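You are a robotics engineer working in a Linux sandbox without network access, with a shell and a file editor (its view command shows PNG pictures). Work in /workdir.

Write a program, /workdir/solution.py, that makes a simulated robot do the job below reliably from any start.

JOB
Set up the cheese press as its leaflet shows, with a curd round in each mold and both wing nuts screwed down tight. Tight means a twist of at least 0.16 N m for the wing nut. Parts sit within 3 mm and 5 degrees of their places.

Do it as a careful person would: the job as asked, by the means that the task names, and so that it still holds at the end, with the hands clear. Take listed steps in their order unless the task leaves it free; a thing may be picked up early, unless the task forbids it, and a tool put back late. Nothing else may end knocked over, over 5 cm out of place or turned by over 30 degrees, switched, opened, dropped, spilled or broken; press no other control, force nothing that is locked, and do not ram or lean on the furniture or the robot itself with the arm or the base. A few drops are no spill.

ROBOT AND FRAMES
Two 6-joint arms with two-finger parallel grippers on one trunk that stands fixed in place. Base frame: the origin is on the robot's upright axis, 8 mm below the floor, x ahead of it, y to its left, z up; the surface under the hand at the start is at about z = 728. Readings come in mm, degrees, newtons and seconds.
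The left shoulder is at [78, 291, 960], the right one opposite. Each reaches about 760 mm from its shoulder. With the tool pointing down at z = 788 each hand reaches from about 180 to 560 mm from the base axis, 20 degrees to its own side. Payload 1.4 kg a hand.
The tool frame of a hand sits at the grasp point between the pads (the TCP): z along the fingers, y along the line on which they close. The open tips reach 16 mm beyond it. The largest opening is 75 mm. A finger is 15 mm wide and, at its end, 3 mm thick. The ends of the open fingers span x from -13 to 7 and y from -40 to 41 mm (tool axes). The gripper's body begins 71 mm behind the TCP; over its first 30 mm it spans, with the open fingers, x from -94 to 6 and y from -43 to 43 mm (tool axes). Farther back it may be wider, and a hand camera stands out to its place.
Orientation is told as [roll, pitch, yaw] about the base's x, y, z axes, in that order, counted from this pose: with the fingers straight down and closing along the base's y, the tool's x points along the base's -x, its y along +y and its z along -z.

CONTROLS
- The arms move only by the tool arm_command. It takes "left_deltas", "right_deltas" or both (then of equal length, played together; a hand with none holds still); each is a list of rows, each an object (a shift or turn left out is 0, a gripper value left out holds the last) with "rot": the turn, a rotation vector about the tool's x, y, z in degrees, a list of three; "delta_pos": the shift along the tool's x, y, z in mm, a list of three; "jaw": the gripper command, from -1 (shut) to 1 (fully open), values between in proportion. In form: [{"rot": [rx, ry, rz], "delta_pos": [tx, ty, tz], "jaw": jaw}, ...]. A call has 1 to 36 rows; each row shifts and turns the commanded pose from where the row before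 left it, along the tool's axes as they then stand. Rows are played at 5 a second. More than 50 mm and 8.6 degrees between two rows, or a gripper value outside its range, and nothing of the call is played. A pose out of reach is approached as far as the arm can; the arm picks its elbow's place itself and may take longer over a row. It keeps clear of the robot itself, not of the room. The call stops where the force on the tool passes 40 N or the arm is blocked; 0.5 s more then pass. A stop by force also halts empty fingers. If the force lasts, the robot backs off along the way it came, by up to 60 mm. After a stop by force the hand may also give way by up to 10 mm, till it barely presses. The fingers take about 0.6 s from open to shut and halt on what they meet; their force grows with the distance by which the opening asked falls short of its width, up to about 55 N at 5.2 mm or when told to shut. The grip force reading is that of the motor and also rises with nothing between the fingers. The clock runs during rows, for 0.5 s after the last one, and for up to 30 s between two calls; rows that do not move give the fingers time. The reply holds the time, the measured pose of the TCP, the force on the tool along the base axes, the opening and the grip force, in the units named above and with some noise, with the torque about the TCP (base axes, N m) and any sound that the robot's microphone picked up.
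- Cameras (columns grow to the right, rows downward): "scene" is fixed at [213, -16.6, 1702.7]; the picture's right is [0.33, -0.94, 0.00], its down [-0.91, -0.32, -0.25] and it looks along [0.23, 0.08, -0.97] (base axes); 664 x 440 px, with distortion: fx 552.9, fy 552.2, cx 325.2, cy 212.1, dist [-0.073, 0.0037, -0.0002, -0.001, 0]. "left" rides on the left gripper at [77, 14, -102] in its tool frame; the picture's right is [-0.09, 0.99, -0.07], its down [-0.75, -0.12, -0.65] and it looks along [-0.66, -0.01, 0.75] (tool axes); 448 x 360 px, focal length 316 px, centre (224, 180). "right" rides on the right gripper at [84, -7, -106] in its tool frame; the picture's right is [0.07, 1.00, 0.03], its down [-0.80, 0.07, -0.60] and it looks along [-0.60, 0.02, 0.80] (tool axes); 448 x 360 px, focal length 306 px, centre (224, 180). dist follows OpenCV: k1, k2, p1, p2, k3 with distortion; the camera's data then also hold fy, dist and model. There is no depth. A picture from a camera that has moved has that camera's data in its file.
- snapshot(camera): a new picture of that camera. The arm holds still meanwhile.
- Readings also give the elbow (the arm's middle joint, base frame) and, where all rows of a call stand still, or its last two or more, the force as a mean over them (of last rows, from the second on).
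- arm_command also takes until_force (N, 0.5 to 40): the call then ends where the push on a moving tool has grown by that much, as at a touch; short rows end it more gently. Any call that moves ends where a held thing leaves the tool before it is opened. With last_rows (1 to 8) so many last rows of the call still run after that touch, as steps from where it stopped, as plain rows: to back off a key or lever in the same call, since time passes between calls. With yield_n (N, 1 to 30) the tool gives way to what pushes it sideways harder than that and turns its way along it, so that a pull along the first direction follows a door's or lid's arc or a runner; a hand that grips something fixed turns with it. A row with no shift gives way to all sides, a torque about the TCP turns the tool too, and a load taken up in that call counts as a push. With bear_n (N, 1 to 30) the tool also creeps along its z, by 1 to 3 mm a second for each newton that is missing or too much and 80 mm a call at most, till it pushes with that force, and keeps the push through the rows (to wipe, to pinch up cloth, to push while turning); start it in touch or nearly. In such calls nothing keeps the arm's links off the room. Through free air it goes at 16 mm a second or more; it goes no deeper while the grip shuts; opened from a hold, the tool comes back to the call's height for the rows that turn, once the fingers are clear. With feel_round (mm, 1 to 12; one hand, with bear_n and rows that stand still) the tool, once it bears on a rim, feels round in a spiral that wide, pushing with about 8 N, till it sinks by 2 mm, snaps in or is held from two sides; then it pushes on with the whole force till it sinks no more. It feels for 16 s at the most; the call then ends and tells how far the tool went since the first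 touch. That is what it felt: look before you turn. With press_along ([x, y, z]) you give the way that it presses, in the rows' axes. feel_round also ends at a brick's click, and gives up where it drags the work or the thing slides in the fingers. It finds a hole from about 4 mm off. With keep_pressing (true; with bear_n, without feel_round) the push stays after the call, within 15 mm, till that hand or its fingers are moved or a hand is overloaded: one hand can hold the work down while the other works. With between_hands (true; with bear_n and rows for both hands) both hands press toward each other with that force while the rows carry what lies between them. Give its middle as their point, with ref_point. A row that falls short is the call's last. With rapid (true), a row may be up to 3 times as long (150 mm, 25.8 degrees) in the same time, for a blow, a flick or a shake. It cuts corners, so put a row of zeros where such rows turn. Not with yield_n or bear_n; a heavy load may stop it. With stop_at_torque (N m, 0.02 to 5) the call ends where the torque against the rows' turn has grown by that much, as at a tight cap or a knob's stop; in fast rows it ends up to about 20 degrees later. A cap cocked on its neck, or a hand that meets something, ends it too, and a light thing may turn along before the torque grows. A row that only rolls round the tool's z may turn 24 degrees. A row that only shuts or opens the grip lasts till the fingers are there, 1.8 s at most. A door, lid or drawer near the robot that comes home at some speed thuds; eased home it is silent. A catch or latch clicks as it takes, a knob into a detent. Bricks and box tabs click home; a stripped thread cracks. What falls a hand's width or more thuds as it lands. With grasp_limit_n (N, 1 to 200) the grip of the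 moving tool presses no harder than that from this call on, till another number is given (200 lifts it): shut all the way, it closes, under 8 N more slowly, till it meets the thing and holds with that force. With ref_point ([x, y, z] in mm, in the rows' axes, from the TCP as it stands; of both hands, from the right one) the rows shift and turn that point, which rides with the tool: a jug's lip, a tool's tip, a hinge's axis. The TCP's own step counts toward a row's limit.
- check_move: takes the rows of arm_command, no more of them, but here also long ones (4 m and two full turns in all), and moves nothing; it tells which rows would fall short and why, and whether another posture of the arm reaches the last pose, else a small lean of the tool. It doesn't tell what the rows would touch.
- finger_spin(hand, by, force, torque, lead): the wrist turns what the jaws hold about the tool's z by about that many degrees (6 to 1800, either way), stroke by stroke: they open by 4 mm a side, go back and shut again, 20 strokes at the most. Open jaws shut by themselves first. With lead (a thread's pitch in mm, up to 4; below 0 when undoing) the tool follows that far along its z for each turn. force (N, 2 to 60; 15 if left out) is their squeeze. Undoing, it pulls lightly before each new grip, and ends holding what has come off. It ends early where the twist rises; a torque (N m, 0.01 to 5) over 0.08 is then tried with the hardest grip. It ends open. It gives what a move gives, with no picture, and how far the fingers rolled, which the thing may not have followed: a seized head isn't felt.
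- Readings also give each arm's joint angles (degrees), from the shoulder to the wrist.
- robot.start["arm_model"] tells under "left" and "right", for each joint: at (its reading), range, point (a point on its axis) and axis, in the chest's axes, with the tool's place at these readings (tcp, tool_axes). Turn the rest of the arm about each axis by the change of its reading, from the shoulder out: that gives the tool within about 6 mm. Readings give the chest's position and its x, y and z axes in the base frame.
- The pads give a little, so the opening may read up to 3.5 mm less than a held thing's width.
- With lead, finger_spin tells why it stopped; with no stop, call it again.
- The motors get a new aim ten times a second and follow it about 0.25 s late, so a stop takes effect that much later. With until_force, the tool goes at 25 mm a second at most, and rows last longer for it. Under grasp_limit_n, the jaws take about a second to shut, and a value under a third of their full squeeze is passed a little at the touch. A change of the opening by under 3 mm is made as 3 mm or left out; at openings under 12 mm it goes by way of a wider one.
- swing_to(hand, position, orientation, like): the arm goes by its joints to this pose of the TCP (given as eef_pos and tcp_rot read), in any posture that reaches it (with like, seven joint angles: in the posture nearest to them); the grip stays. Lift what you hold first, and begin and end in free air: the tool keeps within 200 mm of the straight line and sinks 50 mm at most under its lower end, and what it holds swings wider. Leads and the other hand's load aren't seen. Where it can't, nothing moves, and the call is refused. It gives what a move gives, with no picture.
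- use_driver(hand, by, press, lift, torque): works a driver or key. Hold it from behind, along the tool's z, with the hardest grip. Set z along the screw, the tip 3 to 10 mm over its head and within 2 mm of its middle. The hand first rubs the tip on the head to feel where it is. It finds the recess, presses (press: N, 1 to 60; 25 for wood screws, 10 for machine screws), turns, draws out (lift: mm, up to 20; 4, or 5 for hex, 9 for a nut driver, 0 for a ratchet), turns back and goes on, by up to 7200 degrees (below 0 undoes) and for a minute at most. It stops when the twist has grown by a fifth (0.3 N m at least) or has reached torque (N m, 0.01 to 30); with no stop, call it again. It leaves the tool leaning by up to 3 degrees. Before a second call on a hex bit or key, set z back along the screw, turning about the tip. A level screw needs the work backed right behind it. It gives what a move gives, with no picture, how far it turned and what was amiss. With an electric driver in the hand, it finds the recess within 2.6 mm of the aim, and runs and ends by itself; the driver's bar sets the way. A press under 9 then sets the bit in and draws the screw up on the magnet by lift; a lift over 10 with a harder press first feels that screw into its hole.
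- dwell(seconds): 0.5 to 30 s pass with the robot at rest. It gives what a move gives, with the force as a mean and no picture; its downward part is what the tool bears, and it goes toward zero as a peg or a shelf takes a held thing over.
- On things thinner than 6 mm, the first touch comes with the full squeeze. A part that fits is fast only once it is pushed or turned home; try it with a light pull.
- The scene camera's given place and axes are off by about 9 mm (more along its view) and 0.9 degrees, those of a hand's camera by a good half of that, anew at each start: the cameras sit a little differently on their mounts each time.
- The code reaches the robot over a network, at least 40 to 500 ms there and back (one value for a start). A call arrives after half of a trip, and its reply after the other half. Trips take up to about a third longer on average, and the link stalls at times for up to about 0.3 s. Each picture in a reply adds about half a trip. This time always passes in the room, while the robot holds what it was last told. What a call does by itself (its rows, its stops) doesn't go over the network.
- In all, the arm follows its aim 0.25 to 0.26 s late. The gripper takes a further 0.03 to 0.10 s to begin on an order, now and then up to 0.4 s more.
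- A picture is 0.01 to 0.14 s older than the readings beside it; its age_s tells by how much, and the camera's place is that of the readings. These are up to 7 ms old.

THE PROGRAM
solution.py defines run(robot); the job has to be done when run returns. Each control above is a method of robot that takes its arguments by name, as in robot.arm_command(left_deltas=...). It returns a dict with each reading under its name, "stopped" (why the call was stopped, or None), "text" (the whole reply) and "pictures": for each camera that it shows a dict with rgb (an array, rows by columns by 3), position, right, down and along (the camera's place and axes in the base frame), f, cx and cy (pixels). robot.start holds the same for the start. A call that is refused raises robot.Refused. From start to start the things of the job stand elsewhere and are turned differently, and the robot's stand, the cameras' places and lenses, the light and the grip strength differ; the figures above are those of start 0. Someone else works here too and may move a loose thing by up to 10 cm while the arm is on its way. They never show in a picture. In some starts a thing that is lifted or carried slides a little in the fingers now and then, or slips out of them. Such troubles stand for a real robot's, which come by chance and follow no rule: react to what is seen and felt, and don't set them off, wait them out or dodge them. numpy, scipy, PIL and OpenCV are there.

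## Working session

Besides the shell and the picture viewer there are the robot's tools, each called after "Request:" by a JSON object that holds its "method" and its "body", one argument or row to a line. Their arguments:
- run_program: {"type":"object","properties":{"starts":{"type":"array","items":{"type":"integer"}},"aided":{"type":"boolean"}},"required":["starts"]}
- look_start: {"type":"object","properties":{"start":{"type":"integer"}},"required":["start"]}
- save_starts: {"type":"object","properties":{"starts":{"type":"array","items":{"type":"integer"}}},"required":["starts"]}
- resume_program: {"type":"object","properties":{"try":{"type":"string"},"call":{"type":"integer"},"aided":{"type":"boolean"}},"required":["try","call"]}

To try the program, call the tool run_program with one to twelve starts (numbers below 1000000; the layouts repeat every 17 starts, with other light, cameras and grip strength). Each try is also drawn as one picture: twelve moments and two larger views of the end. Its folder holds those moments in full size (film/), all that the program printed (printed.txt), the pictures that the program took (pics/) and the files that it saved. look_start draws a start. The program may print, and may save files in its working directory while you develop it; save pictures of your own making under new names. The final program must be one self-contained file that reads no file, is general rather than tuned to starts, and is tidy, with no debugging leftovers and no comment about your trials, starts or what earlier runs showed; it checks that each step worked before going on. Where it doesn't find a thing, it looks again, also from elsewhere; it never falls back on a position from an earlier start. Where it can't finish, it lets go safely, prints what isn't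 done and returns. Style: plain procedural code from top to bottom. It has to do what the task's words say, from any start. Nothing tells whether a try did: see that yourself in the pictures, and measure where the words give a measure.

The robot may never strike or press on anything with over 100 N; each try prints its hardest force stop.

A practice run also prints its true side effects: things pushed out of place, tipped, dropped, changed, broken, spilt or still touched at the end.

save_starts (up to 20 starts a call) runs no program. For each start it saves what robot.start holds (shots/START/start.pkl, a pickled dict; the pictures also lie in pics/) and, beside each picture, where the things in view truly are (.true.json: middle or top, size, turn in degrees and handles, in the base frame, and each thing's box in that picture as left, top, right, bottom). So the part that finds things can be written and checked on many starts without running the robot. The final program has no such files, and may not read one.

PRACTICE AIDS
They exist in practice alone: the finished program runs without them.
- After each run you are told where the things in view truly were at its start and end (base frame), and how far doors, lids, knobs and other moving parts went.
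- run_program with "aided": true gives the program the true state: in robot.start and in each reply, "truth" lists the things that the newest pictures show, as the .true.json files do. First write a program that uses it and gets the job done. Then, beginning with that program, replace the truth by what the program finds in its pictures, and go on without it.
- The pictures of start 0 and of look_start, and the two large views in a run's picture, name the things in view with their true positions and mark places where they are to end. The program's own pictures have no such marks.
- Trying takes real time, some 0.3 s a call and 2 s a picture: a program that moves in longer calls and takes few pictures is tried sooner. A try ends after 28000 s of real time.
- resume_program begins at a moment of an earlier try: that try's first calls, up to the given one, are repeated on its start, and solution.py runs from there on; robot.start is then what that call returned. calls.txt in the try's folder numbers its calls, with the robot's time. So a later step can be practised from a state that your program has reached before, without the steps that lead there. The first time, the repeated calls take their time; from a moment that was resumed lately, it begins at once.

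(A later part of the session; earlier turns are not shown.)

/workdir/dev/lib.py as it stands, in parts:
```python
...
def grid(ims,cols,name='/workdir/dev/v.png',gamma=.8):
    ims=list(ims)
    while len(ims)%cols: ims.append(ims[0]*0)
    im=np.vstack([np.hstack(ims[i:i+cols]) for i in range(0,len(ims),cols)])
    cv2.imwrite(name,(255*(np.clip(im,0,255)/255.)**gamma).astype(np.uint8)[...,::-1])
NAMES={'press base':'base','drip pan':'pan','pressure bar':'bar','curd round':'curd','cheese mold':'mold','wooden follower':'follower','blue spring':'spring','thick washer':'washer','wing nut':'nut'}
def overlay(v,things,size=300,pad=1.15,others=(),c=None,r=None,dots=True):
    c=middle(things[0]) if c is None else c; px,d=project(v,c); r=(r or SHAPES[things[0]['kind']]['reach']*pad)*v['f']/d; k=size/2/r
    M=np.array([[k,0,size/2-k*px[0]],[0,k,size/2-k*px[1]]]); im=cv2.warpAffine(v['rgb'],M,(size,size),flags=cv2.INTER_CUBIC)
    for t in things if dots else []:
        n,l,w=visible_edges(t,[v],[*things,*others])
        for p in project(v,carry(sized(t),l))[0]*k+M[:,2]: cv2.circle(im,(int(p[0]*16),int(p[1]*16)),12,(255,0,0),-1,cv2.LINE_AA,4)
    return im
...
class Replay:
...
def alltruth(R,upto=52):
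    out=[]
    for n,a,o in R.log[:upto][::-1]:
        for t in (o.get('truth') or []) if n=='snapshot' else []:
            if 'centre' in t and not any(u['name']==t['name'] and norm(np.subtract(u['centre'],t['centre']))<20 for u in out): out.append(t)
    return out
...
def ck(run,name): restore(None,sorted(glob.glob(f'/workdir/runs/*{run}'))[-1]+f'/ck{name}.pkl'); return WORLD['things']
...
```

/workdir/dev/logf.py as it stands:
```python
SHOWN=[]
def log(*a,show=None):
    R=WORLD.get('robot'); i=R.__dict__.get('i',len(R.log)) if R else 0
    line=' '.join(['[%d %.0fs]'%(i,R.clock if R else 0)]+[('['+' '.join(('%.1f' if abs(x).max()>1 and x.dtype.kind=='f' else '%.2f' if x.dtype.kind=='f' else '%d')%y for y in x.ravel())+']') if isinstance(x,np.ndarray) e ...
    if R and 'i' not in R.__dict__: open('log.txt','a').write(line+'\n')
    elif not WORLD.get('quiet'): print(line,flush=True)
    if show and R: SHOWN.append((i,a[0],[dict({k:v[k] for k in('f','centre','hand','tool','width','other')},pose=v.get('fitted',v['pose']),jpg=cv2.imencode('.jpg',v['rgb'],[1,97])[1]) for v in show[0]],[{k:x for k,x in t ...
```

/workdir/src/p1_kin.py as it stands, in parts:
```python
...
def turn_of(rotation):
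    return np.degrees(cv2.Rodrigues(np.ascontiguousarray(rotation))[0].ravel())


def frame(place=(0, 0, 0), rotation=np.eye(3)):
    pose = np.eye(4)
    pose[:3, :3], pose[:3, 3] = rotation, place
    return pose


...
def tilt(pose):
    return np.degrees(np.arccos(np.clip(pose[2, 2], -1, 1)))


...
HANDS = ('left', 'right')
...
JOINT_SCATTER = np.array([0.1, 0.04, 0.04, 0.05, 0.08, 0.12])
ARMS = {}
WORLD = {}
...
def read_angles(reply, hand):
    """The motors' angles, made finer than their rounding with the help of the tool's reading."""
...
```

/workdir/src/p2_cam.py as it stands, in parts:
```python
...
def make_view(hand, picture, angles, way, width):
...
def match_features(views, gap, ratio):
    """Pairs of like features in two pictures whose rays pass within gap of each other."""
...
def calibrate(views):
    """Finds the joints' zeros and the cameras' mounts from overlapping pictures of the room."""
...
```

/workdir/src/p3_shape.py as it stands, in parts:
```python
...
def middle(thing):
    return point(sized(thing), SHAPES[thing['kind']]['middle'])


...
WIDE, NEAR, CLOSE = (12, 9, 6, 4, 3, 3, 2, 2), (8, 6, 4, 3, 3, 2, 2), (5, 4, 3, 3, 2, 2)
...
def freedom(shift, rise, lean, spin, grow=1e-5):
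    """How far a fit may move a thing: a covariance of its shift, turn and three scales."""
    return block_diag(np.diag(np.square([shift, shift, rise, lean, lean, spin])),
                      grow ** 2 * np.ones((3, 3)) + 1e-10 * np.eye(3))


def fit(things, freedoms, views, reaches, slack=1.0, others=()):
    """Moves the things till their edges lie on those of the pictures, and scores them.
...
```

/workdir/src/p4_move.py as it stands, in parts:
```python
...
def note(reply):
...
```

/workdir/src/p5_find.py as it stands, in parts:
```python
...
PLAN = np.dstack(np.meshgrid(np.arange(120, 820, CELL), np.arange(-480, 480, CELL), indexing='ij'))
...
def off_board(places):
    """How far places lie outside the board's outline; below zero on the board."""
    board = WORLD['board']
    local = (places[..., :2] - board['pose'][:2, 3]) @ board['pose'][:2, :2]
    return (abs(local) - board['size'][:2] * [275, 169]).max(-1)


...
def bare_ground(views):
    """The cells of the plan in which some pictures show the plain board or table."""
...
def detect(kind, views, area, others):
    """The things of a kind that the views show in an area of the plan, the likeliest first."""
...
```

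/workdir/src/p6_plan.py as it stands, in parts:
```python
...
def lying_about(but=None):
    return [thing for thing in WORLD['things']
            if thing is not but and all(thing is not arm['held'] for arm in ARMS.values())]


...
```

```bash
cd /workdir/dev; cat sh.py pic.py tr.py ed.py
```

```text
# usage: sh.py run_start i j k ... [r=radius s=size c=cols both=1]: overlays of logged pictures
from lib import *
S=pickle.load(open(sorted(glob.glob(f'/workdir/runs/*{sys.argv[1]}'))[-1]+'/shown.pkl','rb')); I=[]
o=dict(a.split('=') for a in sys.argv[2:] if '=' in a)
for i,a,vs,ts in S:
    if str(i) in sys.argv[2:]:
        for v in vs:
            v['rgb']=cv2.imdecode(v['jpg'],1); v['free']=gripper_free(v)
            for dots in ([0,1] if 'both' in o else [int(o.get('d',1))]):
                im=overlay(v,ts,int(o.get('s',400)),r=float(o.get('r',0)) or max(30,SHAPES[ts[0]['kind']]['reach']*1.1),dots=dots); cv2.putText(im,f'{i} {a} {v["hand"]}',(4,14),0,.5,(255,255,0),1); I.append(im)
grid(I,min(len(I),int(o.get('c',4))))
# pic.py run idx...: raw pictures of calls
from lib import *
R=Replay(sys.argv[1]); k=0; I=[]; o=dict(a.split('=') for a in sys.argv[2:] if '=' in a)
for i,(n,a,r) in enumerate(R.log):
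    for c in ([] if isinstance(r,str) else r['pictures']):
        if str(i+1) in sys.argv[2:]:
            im=cv2.imread(R.pics[k])[...,::-1]
            if 'z' in o: im=cv2.resize(im[90:290,124:324],None,fx=2,fy=2,interpolation=cv2.INTER_CUBIC)
            im=im.copy(); cv2.putText(im,f'{i+1} {c}',(4,14),0,.5,(255,255,0),1); I.append(im)
        k+=1
grid(I,min(len(I),int(o.get('c',4))))
# usage: tr.py run [names] : when things truly moved
from lib import *
R=Replay(sys.argv[1]); last={}
for i,(n,k,o) in enumerate(R.log):
    if n!='snapshot': continue
    for t in o.get('truth') or []:
        kind=NAMES.get(t['name'])
        if kind in sys.argv[2:] and all(norm(np.subtract(t['centre'],c))>1.5 or tl!=t['tilt'] for c,tl in last.setdefault(kind,[])[-(1 if COUNTS[kind]==1 else 99):]):
            last[kind].append((t['centre'],t['tilt'])); print(i+1,kind,*map(int,t['centre']),'yaw',t['yaw'],'tilt',t['tilt'],end=' | ')
print()
import glob
def rep(a,b,n=1):
    hits=[f for f in sorted(glob.glob('/workdir/src/p*.py')) if a in open(f).read()]
    assert len(hits)==1 or (hits and n==0),('hits',hits,a[:80])
    for f in hits:
        s=open(f).read(); assert n==0 or s.count(a)==n,('count',s.count(a),a[:80])
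        open(f,'w').write(s.replace(a,b))
def func(name,new):
    import re
    for f in sorted(glob.glob('/workdir/src/p*.py')):
        s=open(f).read(); m=re.search(r'^def %s\(.*?\n\n\n'%name,s,re.S|re.M)
        if m:
            open(f,'w').write(s[:m.start()]+(new.strip('\n')+'\n\n\n' if new else '')+s[m.end():]); return
    raise Exception('no '+name)
```

```bash
cd /workdir/dev; python tr.py 026_start105 spring follower;  python tr.py 026_start106 mold; python sh.py 026_start105 77 138 407 478 s=330 c=4; cp v.png /tmp/a.png; python sh.py 026_start106 358 427 484 486 s=330 c=4; python -c "
import cv2,numpy as np
cv2.imwrite('v.png',np.vstack([cv2.imread('/tmp/a.png'),cv2.imread('v.png')]))"
```

```text
4 follower 300 -128 754 yaw 52.0 tilt 0 | 4 spring 181 -24 730 yaw -83.0 tilt 90 | 4 follower 184 -112 747 yaw 87.0 tilt 16 | 4 spring 262 -102 746 yaw -92.0 tilt 0 | 147 spring 189 -29 768 yaw -68.0 tilt 88 | 149 spring 409 -201 785 yaw 146.0 tilt 161 | 157 spring 407 -195 746 yaw 143.0 tilt 180 | 
4 mold 597 301 755 yaw 9.0 tilt 0 | 4 mold 662 -83 752 yaw 38.0 tilt 24 | 155 mold 662 -83 752 yaw 38.0 tilt 23 | 
```

View /workdir/dev/v.png

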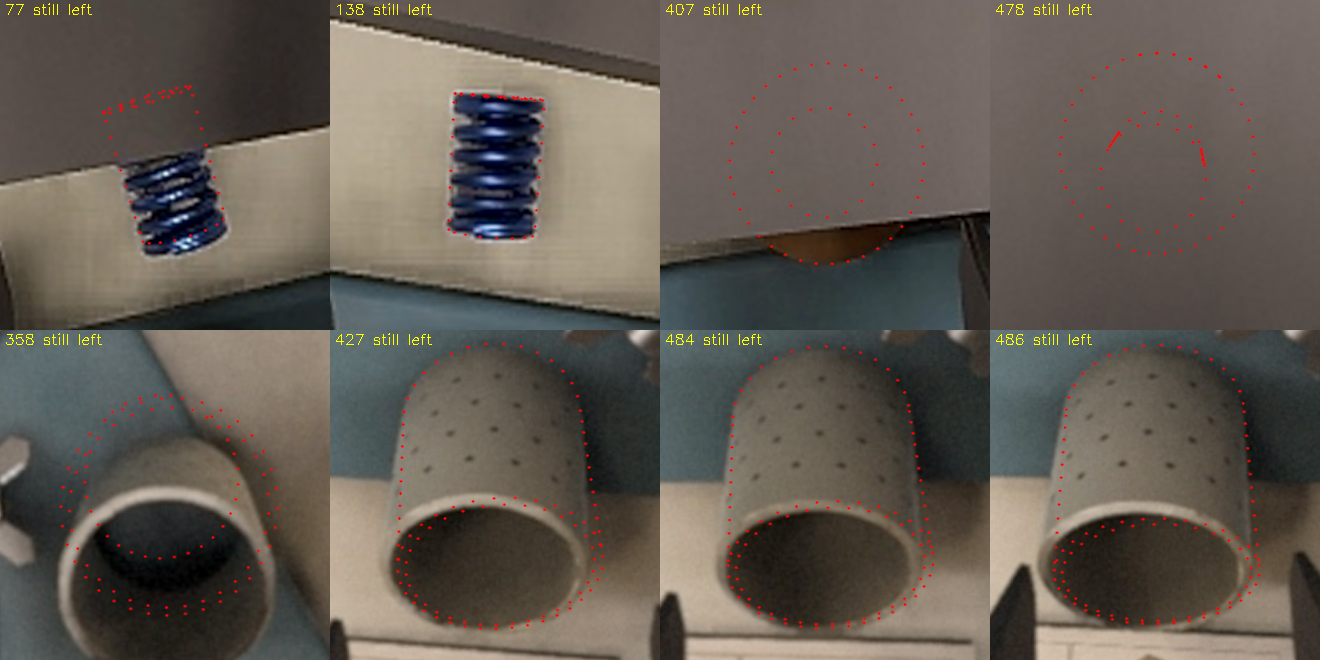

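```bash
cd /workdir/dev; cat > cmp.py <<'E'
# cmp.py run : stock at ck0 against truth
from lib import *
for run in sys.argv[1:]:
    T=ck(run,0); R=Replay(run); A=alltruth(R,54); P=[];Q=[];K=[]
    for t in T:
        c=[u for u in A if NAMES.get(u['name'])==t['kind']]
        if not c: continue
        u=min(c,key=lambda u:norm(u['centre']-middle(t))); P.append(middle(t)); Q.append(u['centre']); K.append((t['kind'],t['score']))
    P=np.array(P);Q=np.array(Q,float); ok=np.array([k[0] not in('base','pan') for k in K])
    u,s,v=np.linalg.svd((Q[ok]-Q[ok].mean(0)).T@(P[ok]-P[ok].mean(0))); Rm=u@np.diag([1,1,np.linalg.det(u@v)])@v
    E=(P-P[ok].mean(0))@Rm.T+Q[ok].mean(0)-Q
    sc=s.sum()/((Q[ok]-Q[ok].mean(0))**2).sum()
    print(run,'shift',(Q-P)[ok].mean(0),'rot',turn_of(Rm),'scale %.3f'%sc,'things scale %.3f'%WORLD['scale'],'true',[u['size'] for u in A if u['name']=='press base'])
    print('  ',' '.join('%s %.0f/%.2f'%(k[0][:3],norm(e),k[1]) for k,e in zip(K,E)))
    for h in HANDS: print('  ',h,ARMS[h]['calibration'][:12],ARMS[h]['calibration'][24:])
E
python cmp.py 026_start105 026_start106 026_start108 026_start109; awk -F'[][ ]' '($2>=190 && $2<=297)' ../runs/026_start106/log.txt | grep -E "thread|sight|SET" | cut -c1-170
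```

```text
026_start105 shift [-1.44 -0.43  3.39] rot [-0.05  0.05 -0.01] scale 1.000 things scale 0.979 true [[208.0, 98.0, 169.0]]
   bas 1/0.72 pan 2/0.61 bar 1/0.85 cur 1/0.79 cur 1/0.74 mol 0/0.62 mol 2/0.63 fol 1/0.78 fol 4/0.41 spr 1/0.67 spr 1/0.56 was 0/0.77 was 2/0.59 nut 1/0.55 nut 0/0.52
   left [ 0.22 -0.44  0.22 -1.47 -0.48  1.02  0.21  1.62 -6.39  0.13 -0.27  0.43] [ 0.26  0.63 -1.1 ]
   right [ 0.22  0.08 -0.02 -1.49 -0.04 -0.9   2.    5.29  5.46 -0.05  0.2   0.15] [-0.26 -0.63  1.1 ]
026_start106 shift [-8.09  9.82  6.78] rot [ 0.08 -0.19  0.99] scale 1.001 things scale 0.974 true [[205.0, 97.0, 167.0]]
   bas 1/0.60 pan 1/0.48 bar 0/0.69 cur 1/0.65 cur 1/0.63 mol 2/0.50 mol 1/0.44 fol 0/0.65 fol 2/0.47 spr 0/0.54 spr 1/0.53 was 1/0.63 was 0/0.54 nut 1/0.43 nut 1/0.35
   left [ -1.09  -0.18   0.04  -3.87   0.03   3.45  -5.92   0.83 -19.99  -0.33   0.06   0.21] [-1.   -0.18 -0.54]
   right [-0.59  0.04  0.02 -1.18 -1.43  2.44 -1.24 -0.35 -3.02  0.09 -0.1  -0.09] [1.   0.18 0.54]
026_start108 shift [-7.26 -3.37  4.67] rot [-0.07 -0.16 -0.79] scale 1.002 things scale 1.022 true [[217.0, 102.0, 176.0]]
   bas 2/0.68 pan 2/0.59 bar 0/0.79 cur 1/0.69 cur 1/0.64 mol 1/0.65 mol 2/0.60 fol 0/0.80 fol 1/0.68 spr 1/0.65 spr 0/0.65 was 1/0.80 was 0/0.77 nut 1/0.51 nut 1/0.51
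   left [ 1.15 -0.24 -0.11 -0.56 -1.23 -0.42 -4.68  1.72 -9.23  0.   -0.47 -0.08] [ 1.26 -0.46 -1.75]
   right [ 0.95  0.   -0.11 -3.2  -1.17  0.3  -0.74  2.34  6.83 -0.5  -0.04  0.21] [-1.26  0.46  1.75]
026_start109 shift [-1.7  -2.82  5.71] rot [-0.01 -0.1  -0.46] scale 0.997 things scale 1.019 true [[216.0, 102.0, 176.0]]
   bas 1/0.62 pan 1/0.57 bar 1/0.81 cur 1/0.67 cur 0/0.50 mol 1/0.59 mol 1/0.55 fol 0/0.76 fol 1/0.75 spr 0/0.57 spr 1/0.55 was 1/0.69 was 1/0.69 nut 1/0.49 nut 1/0.43
   left [ 0.93 -0.26  0.47 -1.48 -2.04 -1.44  6.   -5.5   4.   -0.21 -0.23  0.17] [0.65 0.87 0.06]
   right [ 0.16  0.   -0.44 -1.91  1.4   0.45  5.4   9.69  0.03 -0.08 -0.07  0.32] [-0.65 -0.87 -0.06]
[206 431s] sight base [0.1 -1.1 0.1] [0.72 0.67] pan [-0.32 -0.06 0.30] [0.23 0.53 -0.15] [0.54 0.36] [275 235]
[209 434s] sight base [0.40 0.17 0.14] [0.71 0.67] pan [0.03 -0.07 -0.05] [-0.43 0.00 -0.14] [0.55 0.35] [274 248]
[209 434s] thread [-0.9 -2.8 17.5] [-0.9 -3.3 19.9]
[214 442s] sight base [0.20 0.24 -0.85] [0.67 0.66] pan [-0.48 0.53 0.34] [0.59 0.07 -0.04] [0.55 0.36] [274 237]
[214 442s] thread [-1.2 2.8 11.8] [-0.6 5.6 25.5]
[219 449s] sight base [0.14 -0.14 0.11] [0.71 0.67] pan [-0.10 0.06 0.00] [0.68 -0.47 0.12] [0.56 0.36] [268 239]
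[219 449s] thread [0.1 2.1 12.7] [0.6 3.8 26.0]
[224 457s] sight base [0.11 -0.10 0.32] [0.70 0.66] pan [0.04 0.10 -0.22] [1.1 -0.3 -0.0] [0.57 0.37] [263 242]
[224 457s] thread [2.0 3.5 8.5] [2.5 5.3 20.4]
[228 462s] sight base [-0.26 0.16 0.22] [0.66 0.68] pan [-0.47 -0.04 -0.30] [0.32 -0.10 -0.10] [0.58 0.41] [263 255]
[228 462s] thread [-0.1 -0.5 -10.1] [0.6 2.4 4.7]
[233 469s] sight base [0.11 -0.24 -0.27] [0.69 0.66] pan [-0.19 0.32 0.05] [-0.14 0.21 0.00] [0.58 0.40] [263 249]
[233 469s] thread [0.2 -0.3 -5.6] [1.1 0.5 12.0]
[238 477s] sight base [0.05 -0.07 -0.03] [0.65 0.66] pan [-0.21 0.13 -0.09] [0.03 0.34 -0.02] [0.58 0.40] [262 249]
[238 477s] thread [0.9 -0.5 -5.5] [1.8 -0.1 11.5]
[243 484s] sight base [-0.09 0.14 -0.00] [0.68 0.66] pan [-0.09 -0.08 0.19] [-0.12 -0.01 -0.13] [0.58 0.37] [262 248]
[243 484s] thread [0.5 -0.7 -4.9] [1.4 -0.0 12.2]
[248 492s] sight base [-0.21 -0.26 0.40] [0.63 0.66] pan [-0.12 0.26 0.08] [0.10 0.40 -0.12] [0.57 0.40] [261 246]
[248 492s] thread [1.0 -0.5 -3.6] [1.9 0.1 14.1]
[253 499s] sight base [-0.42 0.07 0.21] [0.68 0.66] pan [-0.18 0.15 0.14] [0.01 -0.03 0.25] [0.58 0.37] [261 236]
[253 499s] thread [4.1 3.9 7.5] [4.7 2.4 21.5]
[258 506s] sight base [0.45 0.13 0.35] [0.68 0.66] pan [0.28 0.04 0.28] [0.01 -0.23 -0.09] [0.58 0.35] [262 241]
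[258 506s] thread [1.2 2.8 6.2] [1.9 4.3 20.5]
[263 513s] sight base [0.27 -0.21 -0.47] [0.64 0.66] pan [-0.11 0.42 0.06] [0.63 0.21 0.07] [0.58 0.38] [262 233]
[263 513s] thread [1.1 2.0 11.1] [1.6 2.3 24.5]
[268 520s] sight base [0.01 0.16 0.02] [0.67 0.66] pan [-0.31 -0.15 -0.34] [0.82 0.04 -0.15] [0.57 0.39] [259 241]
[268 520s] thread [0.8 3.7 11.2] [1.3 5.5 24.0]
[273 527s] sight base [0.11 0.11 0.40] [0.66 0.66] pan [-0.09 0.18 -0.24] [0.42 -0.02 -0.00] [0.58 0.37] [260 238]
[273 527s] thread [2.0 4.2 9.8] [2.5 5.6 23.4]
[278 534s] sight base [0.24 -0.25 -0.02] [0.67 0.66] pan [0.02 0.53 -0.17] [0.62 0.35 -0.00] [0.58 0.40] [260 234]
[278 534s] thread [4.5 3.7 10.2] [5.1 5.0 23.8]
[282 540s] sight base [-0.23 0.10 -0.09] [0.65 0.66] pan [-0.21 -0.18 -0.16] [-0.19 -0.08 -0.14] [0.56 0.41] [259 253]
[282 540s] thread [-0.1 -0.4 -10.3] [0.7 1.3 6.0]
[286 545s] sight base [-0.39 0.46 0.03] [0.58 0.65] pan [0.04 -0.07 0.16] [-0.25 -0.46 0.02] [0.59 0.37] [261 270]
[286 545s] thread [-2.1 -1.2 -22.5] [-1.3 -0.6 -6.0]
[297 566s] SET pan 0 [0.79 -0.01 0.32] 0.80 0.55 [0.59 0.53] [225 343]
```

```bash
cd /workdir/dev; grep -E "take|still|at |grip" ../runs/026_start106/log.txt | cut -c1-150 | head -60; python - <<'E'
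from lib import *
R=Replay('026_start106')
for u in alltruth(R,54): print(u['name'],u['centre'],u['size'],u['tilt'],end=' | ')
E
python pic.py 026_start106 358 360 362 364 427 429 431 433
```

```text
[54 133s] take pan [406.7 103.7 731.0] tilt 1 left 66 -8.8 [0.01 0.02 -1.00] 
[57 141s] still pan [0.5 -1.1 -0.3] [0.50 0.56 0.43 0.53 0.44 0.50 0.61] 320
[59 144s] still pan [0.96 -0.60 -0.31] [0.56 0.43 0.54 0.44 0.50 0.61 0.65] 265
[60 146s] at [-0.5 0.2 -1.0]
[64 151s] grip pan [-0.37 -0.11 -0.01] [-0.56 0.19 -0.09] [0.64] [240]
[66 155s] grip pan [0.23 -0.18 0.13] [0.10 0.07 -0.09] [0.67] [240]
[76 169s] take bar [303.2 83.1 728.9] tilt 1 right 31 -3.7 [0.02 0.00 -1.00] 
[79 180s] still bar [1.5 -0.8 -1.2] [0.81 0.75 0.60 0.66 0.62 0.72 0.81] 66
[81 183s] still bar [-0.99 0.80 0.14] [0.71 0.68 0.61 0.67 0.76 0.83 0.84] 72
[83 187s] at [1.1 -1.4 -0.2]
[87 192s] grip bar [-1.3 0.2 0.4] [0.28 0.22 -0.03] [0.80] [54]
[89 199s] grip bar [-1.7 0.1 0.1] [0.19 0.65 -0.17] [0.88] [54]
[99 213s] take spring [355.3 56.4 732.3] tilt 1 left 11 -7.2 [0.01 -0.01 -1.00] 
[102 223s] still spring [1.2 -0.3 0.7] [0.52 0.56 0.50 0.53 0.52 0.51 0.50] 53
[104 226s] still spring [-0.49 -0.69 -0.60] [0.57 0.50 0.53 0.53 0.53 0.50 0.57] 53
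[105 228s] at [-0.03 -0.30 -0.32]
[109 234s] grip spring [-2.3 0.4 -2.0] [-1.9 -8.6 1.3] [0.52] [24]
[112 248s] grip spring [0.66 -0.16 0.01] [-0.0 1.2 -0.0] [0.45] [25]
[121 263s] take spring [341.3 -39.8 732.6] tilt 2 left 11 -7.4 [0.02 -0.02 -1.00] 
[123 272s] still spring [1.5 -0.7 0.9] [0.58 0.51 0.54 0.47 0.48 0.48 0.73] 53
[125 274s] still spring [-0.91 -0.74 0.20] [0.50 0.54 0.47 0.48 0.49 0.75 0.65] 53
[128 280s] at [-0.1 1.2 -0.2]
[132 287s] grip spring [1.8 1.5 -2.0] [-3.0 -6.7 -4.4] [0.53] [26]
[134 293s] grip spring [-0.52 -0.47 0.11] [0.7 -1.2 0.1] [0.48] [24]
[144 308s] take washer [354.2 -97.6 724.1] tilt 2 left 10 -4.8 [-0.03 -0.02 -1.00] 
[146 314s] still washer [0.0 -1.4 -1.0] [0.69 0.64 0.62 0.68 0.62 0.64 0.65] 60
[148 317s] still washer [0.71 -0.35 -0.49] [0.63 0.62 0.68 0.62 0.64 0.66 0.64] 60
[151 322s] at [-3.4 1.9 -1.3]
[155 328s] grip washer [-0.32 0.12 0.73] [-0.34 -0.26 0.00] [0.69] [42]
[157 335s] grip washer [0.06 0.02 0.59] [-0.32 0.22 -0.06] [0.59] [42]
[166 348s] take base [561.6 111.7 804.3] tilt 0 left 363 -4.1 [0.35 -0.03 -0.94] 
[168 353s] still base [-0.3 -2.1 -0.4] [0.70 0.56 0.58 0.59 0.53 0.52 0.49] 101
[170 356s] still base [-0.79 -0.71 0.50] [0.57 0.57 0.59 0.53 0.52 0.60 0.60] 89
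[173 361s] at [0.2 2.1 1.6]
[177 366s] grip base [-0.3 1.6 0.5] [-0.75 0.20 0.04] [0.71] [77]
[181 381s] grip base [-0.34 -0.21 -0.43] [-0.06 0.23 -0.45] [0.68 0.48] [78 166]
[190 395s] take pan [397.3 228.3 730.3] tilt 1 left 93 -14.2 [0.09 -0.14 -0.99] 
[193 407s] still pan [-0.09 0.28 0.80] [0.65 0.00 0.59] 350
[195 409s] still pan [-0.11 -0.73 -0.47] [0.64 0.00 0.59 0.62] 298
[198 415s] at [3.1 -0.5 -0.9]
[202 420s] grip pan [-1.3 -0.3 0.3] [-0.66 -0.05 -0.07] [0.60] [273]
[297 566s] take curd [449.9 338.7 739.0] tilt 3 left 11 -5.3 [0.03 0.05 -1.00] 
[300 575s] still curd [0.65 0.00 -0.00] [0.61 0.60 0.64 0.64 0.64 0.53 0.62] 79
[302 578s] still curd [-0.09 0.70 -0.17] [0.61 0.64 0.64 0.64 0.53 0.63 0.63] 79
[303 580s] at [-0.7 -1.8 0.2]
[307 586s] grip curd [0.54 -0.43 0.78] [0.9 1.1 -0.4] [0.73] [51]
[325 619s] take curd [418.5 -71.8 739.5] tilt 2 right 11 -5.3 [0.03 0.01 -1.00] 
[328 629s] still curd [-0.22 -0.11 -0.51] [0.67 0.60 0.63 0.69 0.69 0.59 0.67] 79
[330 632s] still curd [0.67 -0.15 -0.64] [0.61 0.62 0.68 0.69 0.59 0.68 0.73] 79
[333 638s] at [2.9 -0.3 2.4]
[337 644s] grip curd [-1.1 0.2 0.4] [0.33 0.26 -0.01] [0.76] [51]
[355 672s] take mold [609.3 288.7 746.1] tilt 7 left 13 -7.8 [0.09 0.21 -0.97] 
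[358 681s] still mold [0.59 -0.80 -0.72] [0.36 0.51 0.45 0.41 0.46 0.50 0.13] 96
[425 838s] take mold [606.9 288.2 747.0] tilt 2 left 9 -5.6 [0.35 -0.01 -0.94] 
[427 867s] still mold [1.5 -2.8 0.3] [0.38 0.42 0.55 0.43 0.40 0.51 0.29] 106
[481 982s] take mold [606.9 288.2 747.0] tilt 2 left 9 -5.6 [0.35 -0.01 -0.94] 
[484 990s] still mold [1.8 -2.3 0.6] [0.40 0.42 0.56 0.43 0.41 0.50 0.38] 107
[486 993s] still mold [0.2 -2.3 0.6] [0.37 0.51 0.39 0.42 0.54 0.39 0.32] 107
press base [554.0, 124.0, 811.0] [205.0, 97.0, 167.0] 0 | drip pan [399.0, 113.0, 737.0] [183.0, 73.0, 21.0] 0 | pressure bar [295.0, 91.0, 735.0] [196.0, 30.0, 17.0] 0 | curd round [438.0, 349.0, 745.0] [45.0, 45.0, 35.0] 0 | cheese mold [597.0, 301.0, 755.0] [54.0, 54.0, 56.0] 0 | wooden follower [263.0, 240.0, 747.0] [46.0, 46.0, 39.0] 0 | blue spring [348.0, 65.0, 739.0] [17.0, 17.0, 24.0] 0 | curd round [413.0, -62.0, 745.0] [45.0, 45.0, 35.0] 0 | cheese mold [662.0, -83.0, 752.0] [54.0, 54.0, 56.0] 24 | wooden follower [652.0, 69.0, 742.0] [46.0, 46.0, 39.0] 23 | blue spring [336.0, -31.0, 739.0] [17.0, 17.0, 24.0] 0 | thick washer [350.0, -89.0, 731.0] [23.0, 23.0, 8.0] 0 | wing nut [555.0, 330.0, 735.0] [39.0, 16.0, 20.0] 90 | wing nut [333.0, -143.0, 737.0] [39.0, 16.0, 20.0] 0 | Traceback (most recent call last):
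  File "<stdin>", line 3, in <module>
KeyError: 'size'
```

View /workdir/dev/v.png

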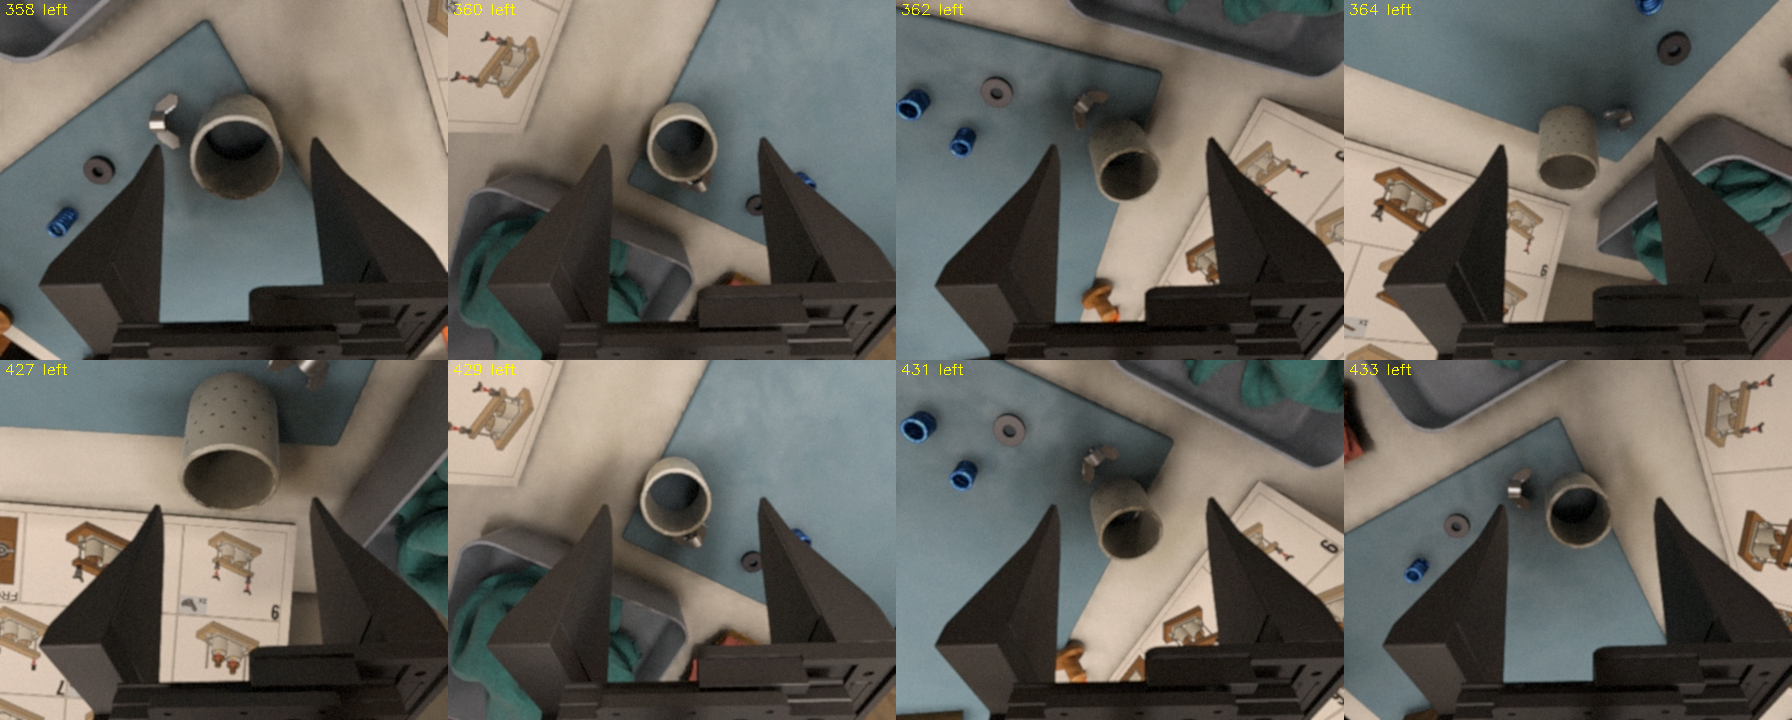

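```bash
cd /workdir/dev; cat >> lib.py <<'E'
def replay(run,step,stop=None):
    ck(run,step); R=Replay(run,stop); R.i=WORLD['calls']; R.k=sum(len(o['pictures']) for n,a,o in R.log[:R.i] if not isinstance(o,str)); WORLD['robot']=R; return R
def view_at(run,i,R=None):
    """view of call number i (1-based), with the state of a restored checkpoint"""
    R=R or Replay(run); k=sum(len(o['pictures']) for n,a,o in R.log[:i-1] if not isinstance(o,str))
    (h,p),=R.log[i-1][2]['pictures'].items(); p=dict(p,rgb=cv2.imread(R.pics[k])[...,::-1].copy())
    rs=[o for n,a,o in R.log[:i] if not isinstance(o,str) and 'left_eef_pos' in o]
    q=read_angles(rs[-1],h); way=np.zeros(6)
    for o in rs[::-1]:
        d=q-read_angles(o,h); way=np.where((way==0)&(abs(d)>.2),np.sign(d),way)
        if way.all(): break
    held={g:ARMS[g]['held'] for g in HANDS}
    for g in HANDS: ARMS[g]['held']=None
    ARMS[h]['way']=way; note(rs[-1])
    for g in HANDS: ARMS[g]['held']=held[g]
    return make_view(h,p,q,way,ARMS[h]['width'])
E
cat > t30.py <<'E'
from lib import *
import warnings; warnings.simplefilter('ignore')
T=ck('026_start106',4); m=[t for t in T if t['kind']=='mold' and middle(t)[1]>0][0]
print(middle(m),m['pose'][:3,2],m['size'],m['score'])
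V=[view_at('026_start106',i) for i in (358,360,362,364,427,429,431,433,484,486)]
for v in V: print(v['angles'])
t=dict(m,pose=frame([*middle(m)[:2],WORLD['board']['pose'][2,3]]))
fit([t],[freedom(6,3,1,1)],V,WIDE,2); print(middle(t),t['scores'])
for v in V: print((v['fitted']-v['pose'])[:3,3],end='')
I=[overlay(v,[t],280) for v in V]
fit([t],[freedom(6,3,1,1,.03)],V,WIDE,2); print(middle(t),t['scores'],t['size'])
grid(I,5)
area=(norm(PLAN-middle(m)[:2],axis=-1)<130)&(off_board(PLAN)<120)&(bare_ground(V[1:4])<.7)
for f in detect('mold',V[1:4],area,lying_about(m))[:4]: print(middle(f),tilt(f['pose']),f['rough'],f['score'],f['colour'],f['worth'])
E
python t30.py
```

```text
[609.32 288.71 746.09] [0.07 0.1  0.99] [0.97 0.97 0.97] 0.4962090063809675
[  -8.26   69.3   -53.93  -15.01   12.36 -112.65]
[  5.63  64.44 -56.85 -10.29 -15.78 115.82]
[ -1.94  56.68 -40.92 -21.13   8.63 -69.42]
[ -4.68  48.15 -24.82 -29.77   7.27  35.08]
[  0.74  61.52 -40.58 -37.81  -1.2    5.01]
[  6.07  61.36 -50.52 -13.54 -15.61 116.2 ]
[ -3.21  57.8  -43.22 -18.29  10.4  -58.28]
[  -6.69   55.77  -39.19  -23.87   15.99 -107.51]
[  0.52  60.3  -37.55 -39.03  -0.81   1.82]
[  0.88  66.02 -45.   -36.58  -2.33   1.79]
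[607.22 283.53 749.26] [0.17 0.2  0.38 0.33 0.45 0.53 0.38 0.5  0.5  0.56]
[-0.43  0.35  0.03][-1.07 -0.27  0.23][0.46 0.21 0.81][-0.7  -2.59 -0.17][-0.81  0.02 -0.37][ 2.3   1.78 -0.1 ][0.66 1.16 0.61][ 0.21 -0.91  0.21][-0.82 -0.85  0.11][ 0.46  1.66 -1.8 ][605.71 283.05 750.84] [0.19 0.44 0.39 0.38 0.46 0.49 0.4  0.49 0.5  0.56] [0.96 0.96 0.96]
[596.2  356.18 747.13] 87.86478357498552 0.23281482198963996 0.22224683776987933 0.5901151986749512 0.22528173283107475
[630.54 236.53 749.46] 89.09052006921581 0.18893377597515398 0.18554355789919663 0.6997447636111908 0.1872386669371753
[655.36 360.41 735.86] 84.73305341501428 0.20292994297972514 0.148849202205513 0.9504189772503165 0.17588957259261906
[605.5  292.17 747.11] 87.99378522553002 0.17871945057440242 0.17182747220886163 0.5727801438911198 0.17050254299284642
```

View /workdir/dev/v.png

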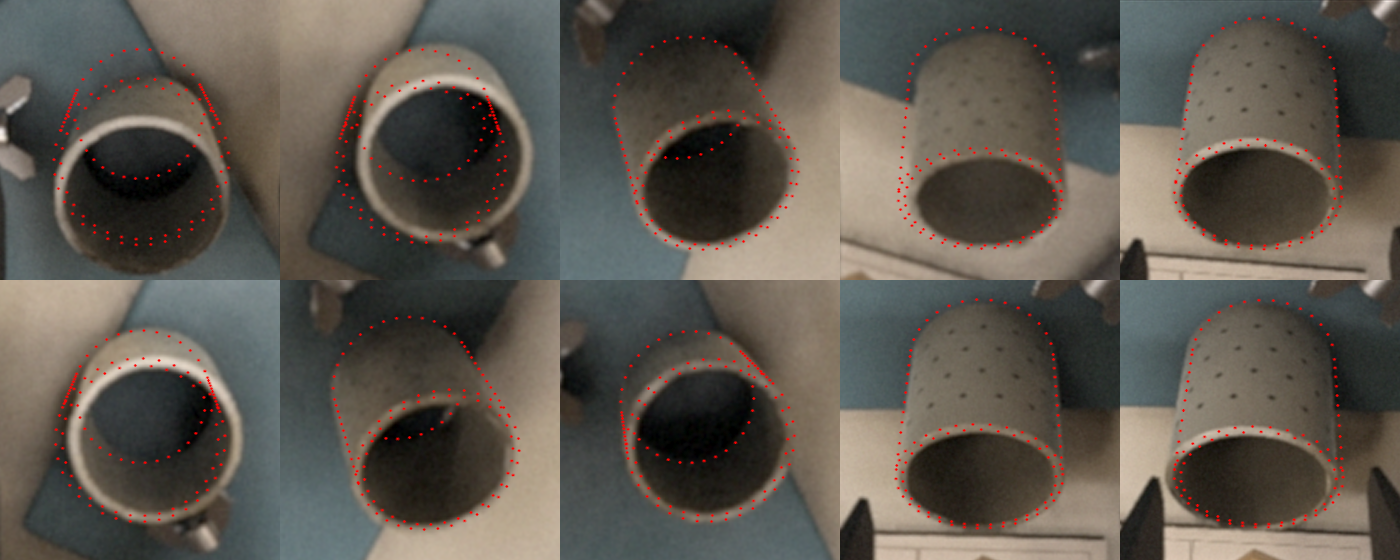

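```bash
cd /workdir/dev; cat > t31.py <<'E'
from lib import *
import warnings; warnings.simplefilter('ignore')
run=sys.argv[1]; T=ck(run,0); R=Replay(run)
snaps=[i+1 for i,(n,a,o) in enumerate(R.log) if n=='snapshot']
S=[view_at(run,i,R) for i in snaps[:24]]
E=[view_at(run,int(i),R) for i in sys.argv[2:]]
def show():
    for h in HANDS: print('  ',h,ARMS[h]['calibration'][:12],ARMS[h]['calibration'][12:18]*10,ARMS[h]['calibration'][18:])
show(); WORLD['level']=np.eye(4)
print(calibrate(S+E)); show()
for v in E: print(v['angles'],v['slack'])
P=match_features(S+E,6,.9)
print([sum(len(p[2]) for p in P if k in p[:2]) for k in range(len(S+E))])
E
python t31.py 026_start106 358 360 362 364 427 429 431 433 484
```

```text
   left [ -1.09  -0.18   0.04  -3.87   0.03   3.45  -5.92   0.83 -19.99  -0.33   0.06   0.21] [0.   0.51 0.27 2.31 4.17 0.  ] [ 0.    0.07  0.06  0.11  0.08  0.   -1.   -0.18 -0.54]
   right [-0.59  0.04  0.02 -1.18 -1.43  2.44 -1.24 -0.35 -3.02  0.09 -0.1  -0.09] [ 0.    0.47  0.3   2.49  6.02 -0.  ] [ 0.    0.07  0.06  0.1   0.1  -0.    1.    0.18  0.54]
8472
   left [ -1.08   0.04   0.15  -4.25   0.04   3.7   -5.62   0.63 -19.41  -0.39  -0.09   0.29] [0.   0.42 0.26 2.07 3.88 0.  ] [ 0.    0.07  0.06  0.14  0.07  0.   -1.04 -0.17  0.62]
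   right [-0.66 -0.04 -0.2  -0.9  -1.49  2.42 -1.21 -0.36 -2.75  0.05 -0.1  -0.13] [ 0.    0.52  0.27  2.72  5.68 -0.  ] [ 0.    0.07  0.06  0.11  0.1  -0.    1.04  0.17 -0.62]
[  -8.26   69.3   -53.93  -15.01   12.36 -112.65] [ 0.33 -0.04 -0.05 -0.07  0.1   0.04]
[  5.63  64.44 -56.85 -10.29 -15.78 115.82] [ 0.59  0.04 -0.01 -0.06  0.    0.15]
[ -1.94  56.68 -40.92 -21.13   8.63 -69.42] [ 0.08  0.03  0.01 -0.   -0.04  0.02]
[ -4.68  48.15 -24.82 -29.77   7.27  35.08] [-0.15 -0.07 -0.01  0.01  0.04 -0.06]
[  0.74  61.52 -40.58 -37.81  -1.2    5.01] [ 0.23  0.08 -0.01 -0.07 -0.03  0.09]
[  6.07  61.36 -50.52 -13.54 -15.61 116.2 ] [ 0.27 -0.01 -0.01 -0.01  0.2   0.2 ]
[ -3.21  57.8  -43.22 -18.29  10.4  -58.28] [ 0.17  0.06  0.01 -0.02  0.05  0.23]
[  -6.69   55.77  -39.19  -23.87   15.99 -107.51] [-0.02  0.01  0.04  0.08  0.01  0.  ]
[  0.52  60.3  -37.55 -39.03  -0.81   1.82] [ 0.06 -0.07  0.01  0.08  0.03  0.11]
[522, 566, 1045, 536, 436, 538, 794, 727, 1054, 394, 979, 1069, 637, 526, 611, 439, 251, 448, 783, 547, 1145, 581, 1020, 1181, 62, 432, 387, 440, 575, 399, 342, 412, 630]
```

```bash
cd /workdir/dev; cat > t32.py <<'E'
# joint slack of later views, by matching them to the survey
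from lib import *
import lib,warnings; warnings.simplefilter('ignore')
run=sys.argv[1]; T=ck(run,0); R=Replay(run)
snaps=[i+1 for i,(n,a,o) in enumerate(R.log) if n=='snapshot']
ids=snaps[:24]+snaps[24::max(1,len(snaps)//60)]
S=[view_at(run,i,R) for i in ids]
for v in S: v['w']=v['way']; v['way']=v['way']*[0,1,1,1,1,1]; del v['colour'],v['edges']
WORLD['level']=np.eye(4); lib.JOINT_SCATTER[0]=.5
ft=lib.finger_tips
lib.finger_tips=lambda V: ft(V[:12])
print(calibrate(S))
P=match_features(S,6,.9); out=[]
for k,(i,v) in enumerate(zip(ids,S)):
    h=v['hand']; rs=[read_angles(o,h) for n,a,o in R.log[:i] if n=='arm_command' and h+'_deltas' in a and not isinstance(o,str)]
    out.append((i,h,v['angles'],rs[-1]-rs[-2] if len(rs)>1 else np.zeros(6),v['w'],v['slack'],sum(len(p[2]) for p in P if k in p[:2])))
pickle.dump(out,open(f'cache/sl{run}.pkl','wb'))
for h in HANDS:
    O=[o for o in out if o[1]==h and o[6]>150]; s=np.array([o[5][0] for o in O]); w=np.array([o[4][0] for o in O])
    print(h,len(O),'way+ %.2f±%.2f way- %.2f±%.2f'%(s[w>0].mean(),s[w>0].std(),s[w<0].mean(),s[w<0].std()),np.array([o[5] for o in O]).std(0))
    print('  ',' '.join('%d:%.0f/%.2f'%(o[0],o[3][0],o[5][0]) for o in O))
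E
(python t32.py 026_start106 > /tmp/a.txt & python t32.py 026_start109 >/tmp/b.txt; wait); cat /tmp/a.txt /tmp/b.txt
```

```text
41163
left 57 way+ -0.16±0.31 way- 0.10±0.29 [0.33 0.08 0.06 0.05 0.13 0.33]
   4:-4/0.07 6:-2/0.07 8:-0/0.10 10:-9/0.10 12:-21/-0.08 14:3/-0.15 16:2/-0.20 18:1/-0.20 20:-21/0.14 22:13/-0.21 24:-3/0.15 26:38/-0.26 57:-34/-0.09 64:0/-0.30 102:-63/-0.25 109:-0/0.17 123:-47/-0.28 132:-0/0.12 168:-12/0.48 177:0/0.41 181:-23/0.51 205:-31/-0.24 208:-0/-0.95 213:0/0.12 218:0/-0.01 223:0/0.14 227:0/-0.38 232:0/-0.76 237:0/-0.75 242:0/-0.67 247:0/-0.52 252:-0/0.32 257:0/0.50 262:0/-0.10 267:0/0.19 272:0/0.23 277:0/-0.00 281:-0/-0.31 285:-0/-0.05 296:0/0.21 300:51/-0.08 307:-0/0.08 362:-8/0.47 373:-27/-0.01 377:-13/-0.00 381:3/-0.18 385:-27/0.10 389:36/-0.19 419:-56/0.14 429:5/0.61 433:-3/0.40 444:-7/0.13 448:-17/-0.05 452:-5/0.15 456:19/-0.26 460:34/-0.17 484:-25/0.48
right 30 way+ -0.07±0.20 way- 0.11±0.04 [0.19 0.02 0.02 0.02 0.08 0.09]
   29:4/-0.30 31:2/-0.31 33:-0/-0.25 35:9/-0.22 37:21/-0.08 39:-2/0.14 41:-2/0.15 43:-1/0.11 45:21/-0.18 47:-13/0.12 49:3/-0.19 51:-38/0.11 79:86/0.27 311:39/0.13 320:39/0.11 340:13/0.44 345:0/0.08 349:0/0.04 354:-0/0.20 394:8/-0.27 398:15/-0.09 402:6/-0.19 406:8/-0.19 410:-7/0.15 414:-36/0.10 424:22/-0.10 465:-9/0.03 469:2/-0.19 473:4/-0.16 477:-5/0.09
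26896
left 39 way+ -0.18±0.05 way- 0.11±0.10 [0.16 0.02 0.02 0.03 0.05 0.07]
   4:-3/0.07 6:-2/0.12 8:-0/0.15 10:-9/0.18 12:-21/0.00 14:2/-0.13 16:2/-0.24 18:1/-0.26 20:-21/0.10 22:13/-0.17 24:-3/0.04 26:38/-0.14 77:23/-0.17 114:-34/0.22 143:-83/-0.02 167:-83/0.08 192:-83/0.10 217:-83/0.10 254:-1/0.03 264:2/-0.26 296:-41/0.18 308:1/-0.15 326:-16/0.02 336:-8/0.12 418:-0/0.20 438:-0/-0.14 464:-34/0.12 477:-4/0.43 492:1/-0.22 538:-94/-0.07 564:0/-0.04 610:-34/0.12 637:-23/0.22 658:0/-0.15 723:-52/0.11 745:-52/0.12 772:0/0.15 795:0/-0.08 815:-0/-0.20
right 35 way+ -0.05±0.12 way- 0.18±0.06 [0.14 0.02 0.02 0.03 0.05 0.06]
   29:4/-0.17 31:2/-0.17 33:1/-0.05 35:9/-0.12 37:20/0.19 39:-2/0.20 41:-2/0.24 43:-1/0.20 45:21/-0.08 47:-13/0.27 49:4/-0.15 51:-39/0.19 156:0/0.09 181:0/-0.13 206:0/-0.12 236:-0/0.09 275:8/-0.25 285:7/-0.05 347:2/-0.28 357:17/0.02 369:83/-0.07 502:35/-0.00 517:-2/0.18 527:0/-0.18 574:34/0.04 599:0/-0.05 623:-0/-0.01 645:87/0.01 668:87/0.02 709:82/-0.01 734:-0/0.17 760:98/0.07 783:98/0.09 804:98/0.11 824:98/0.14
```

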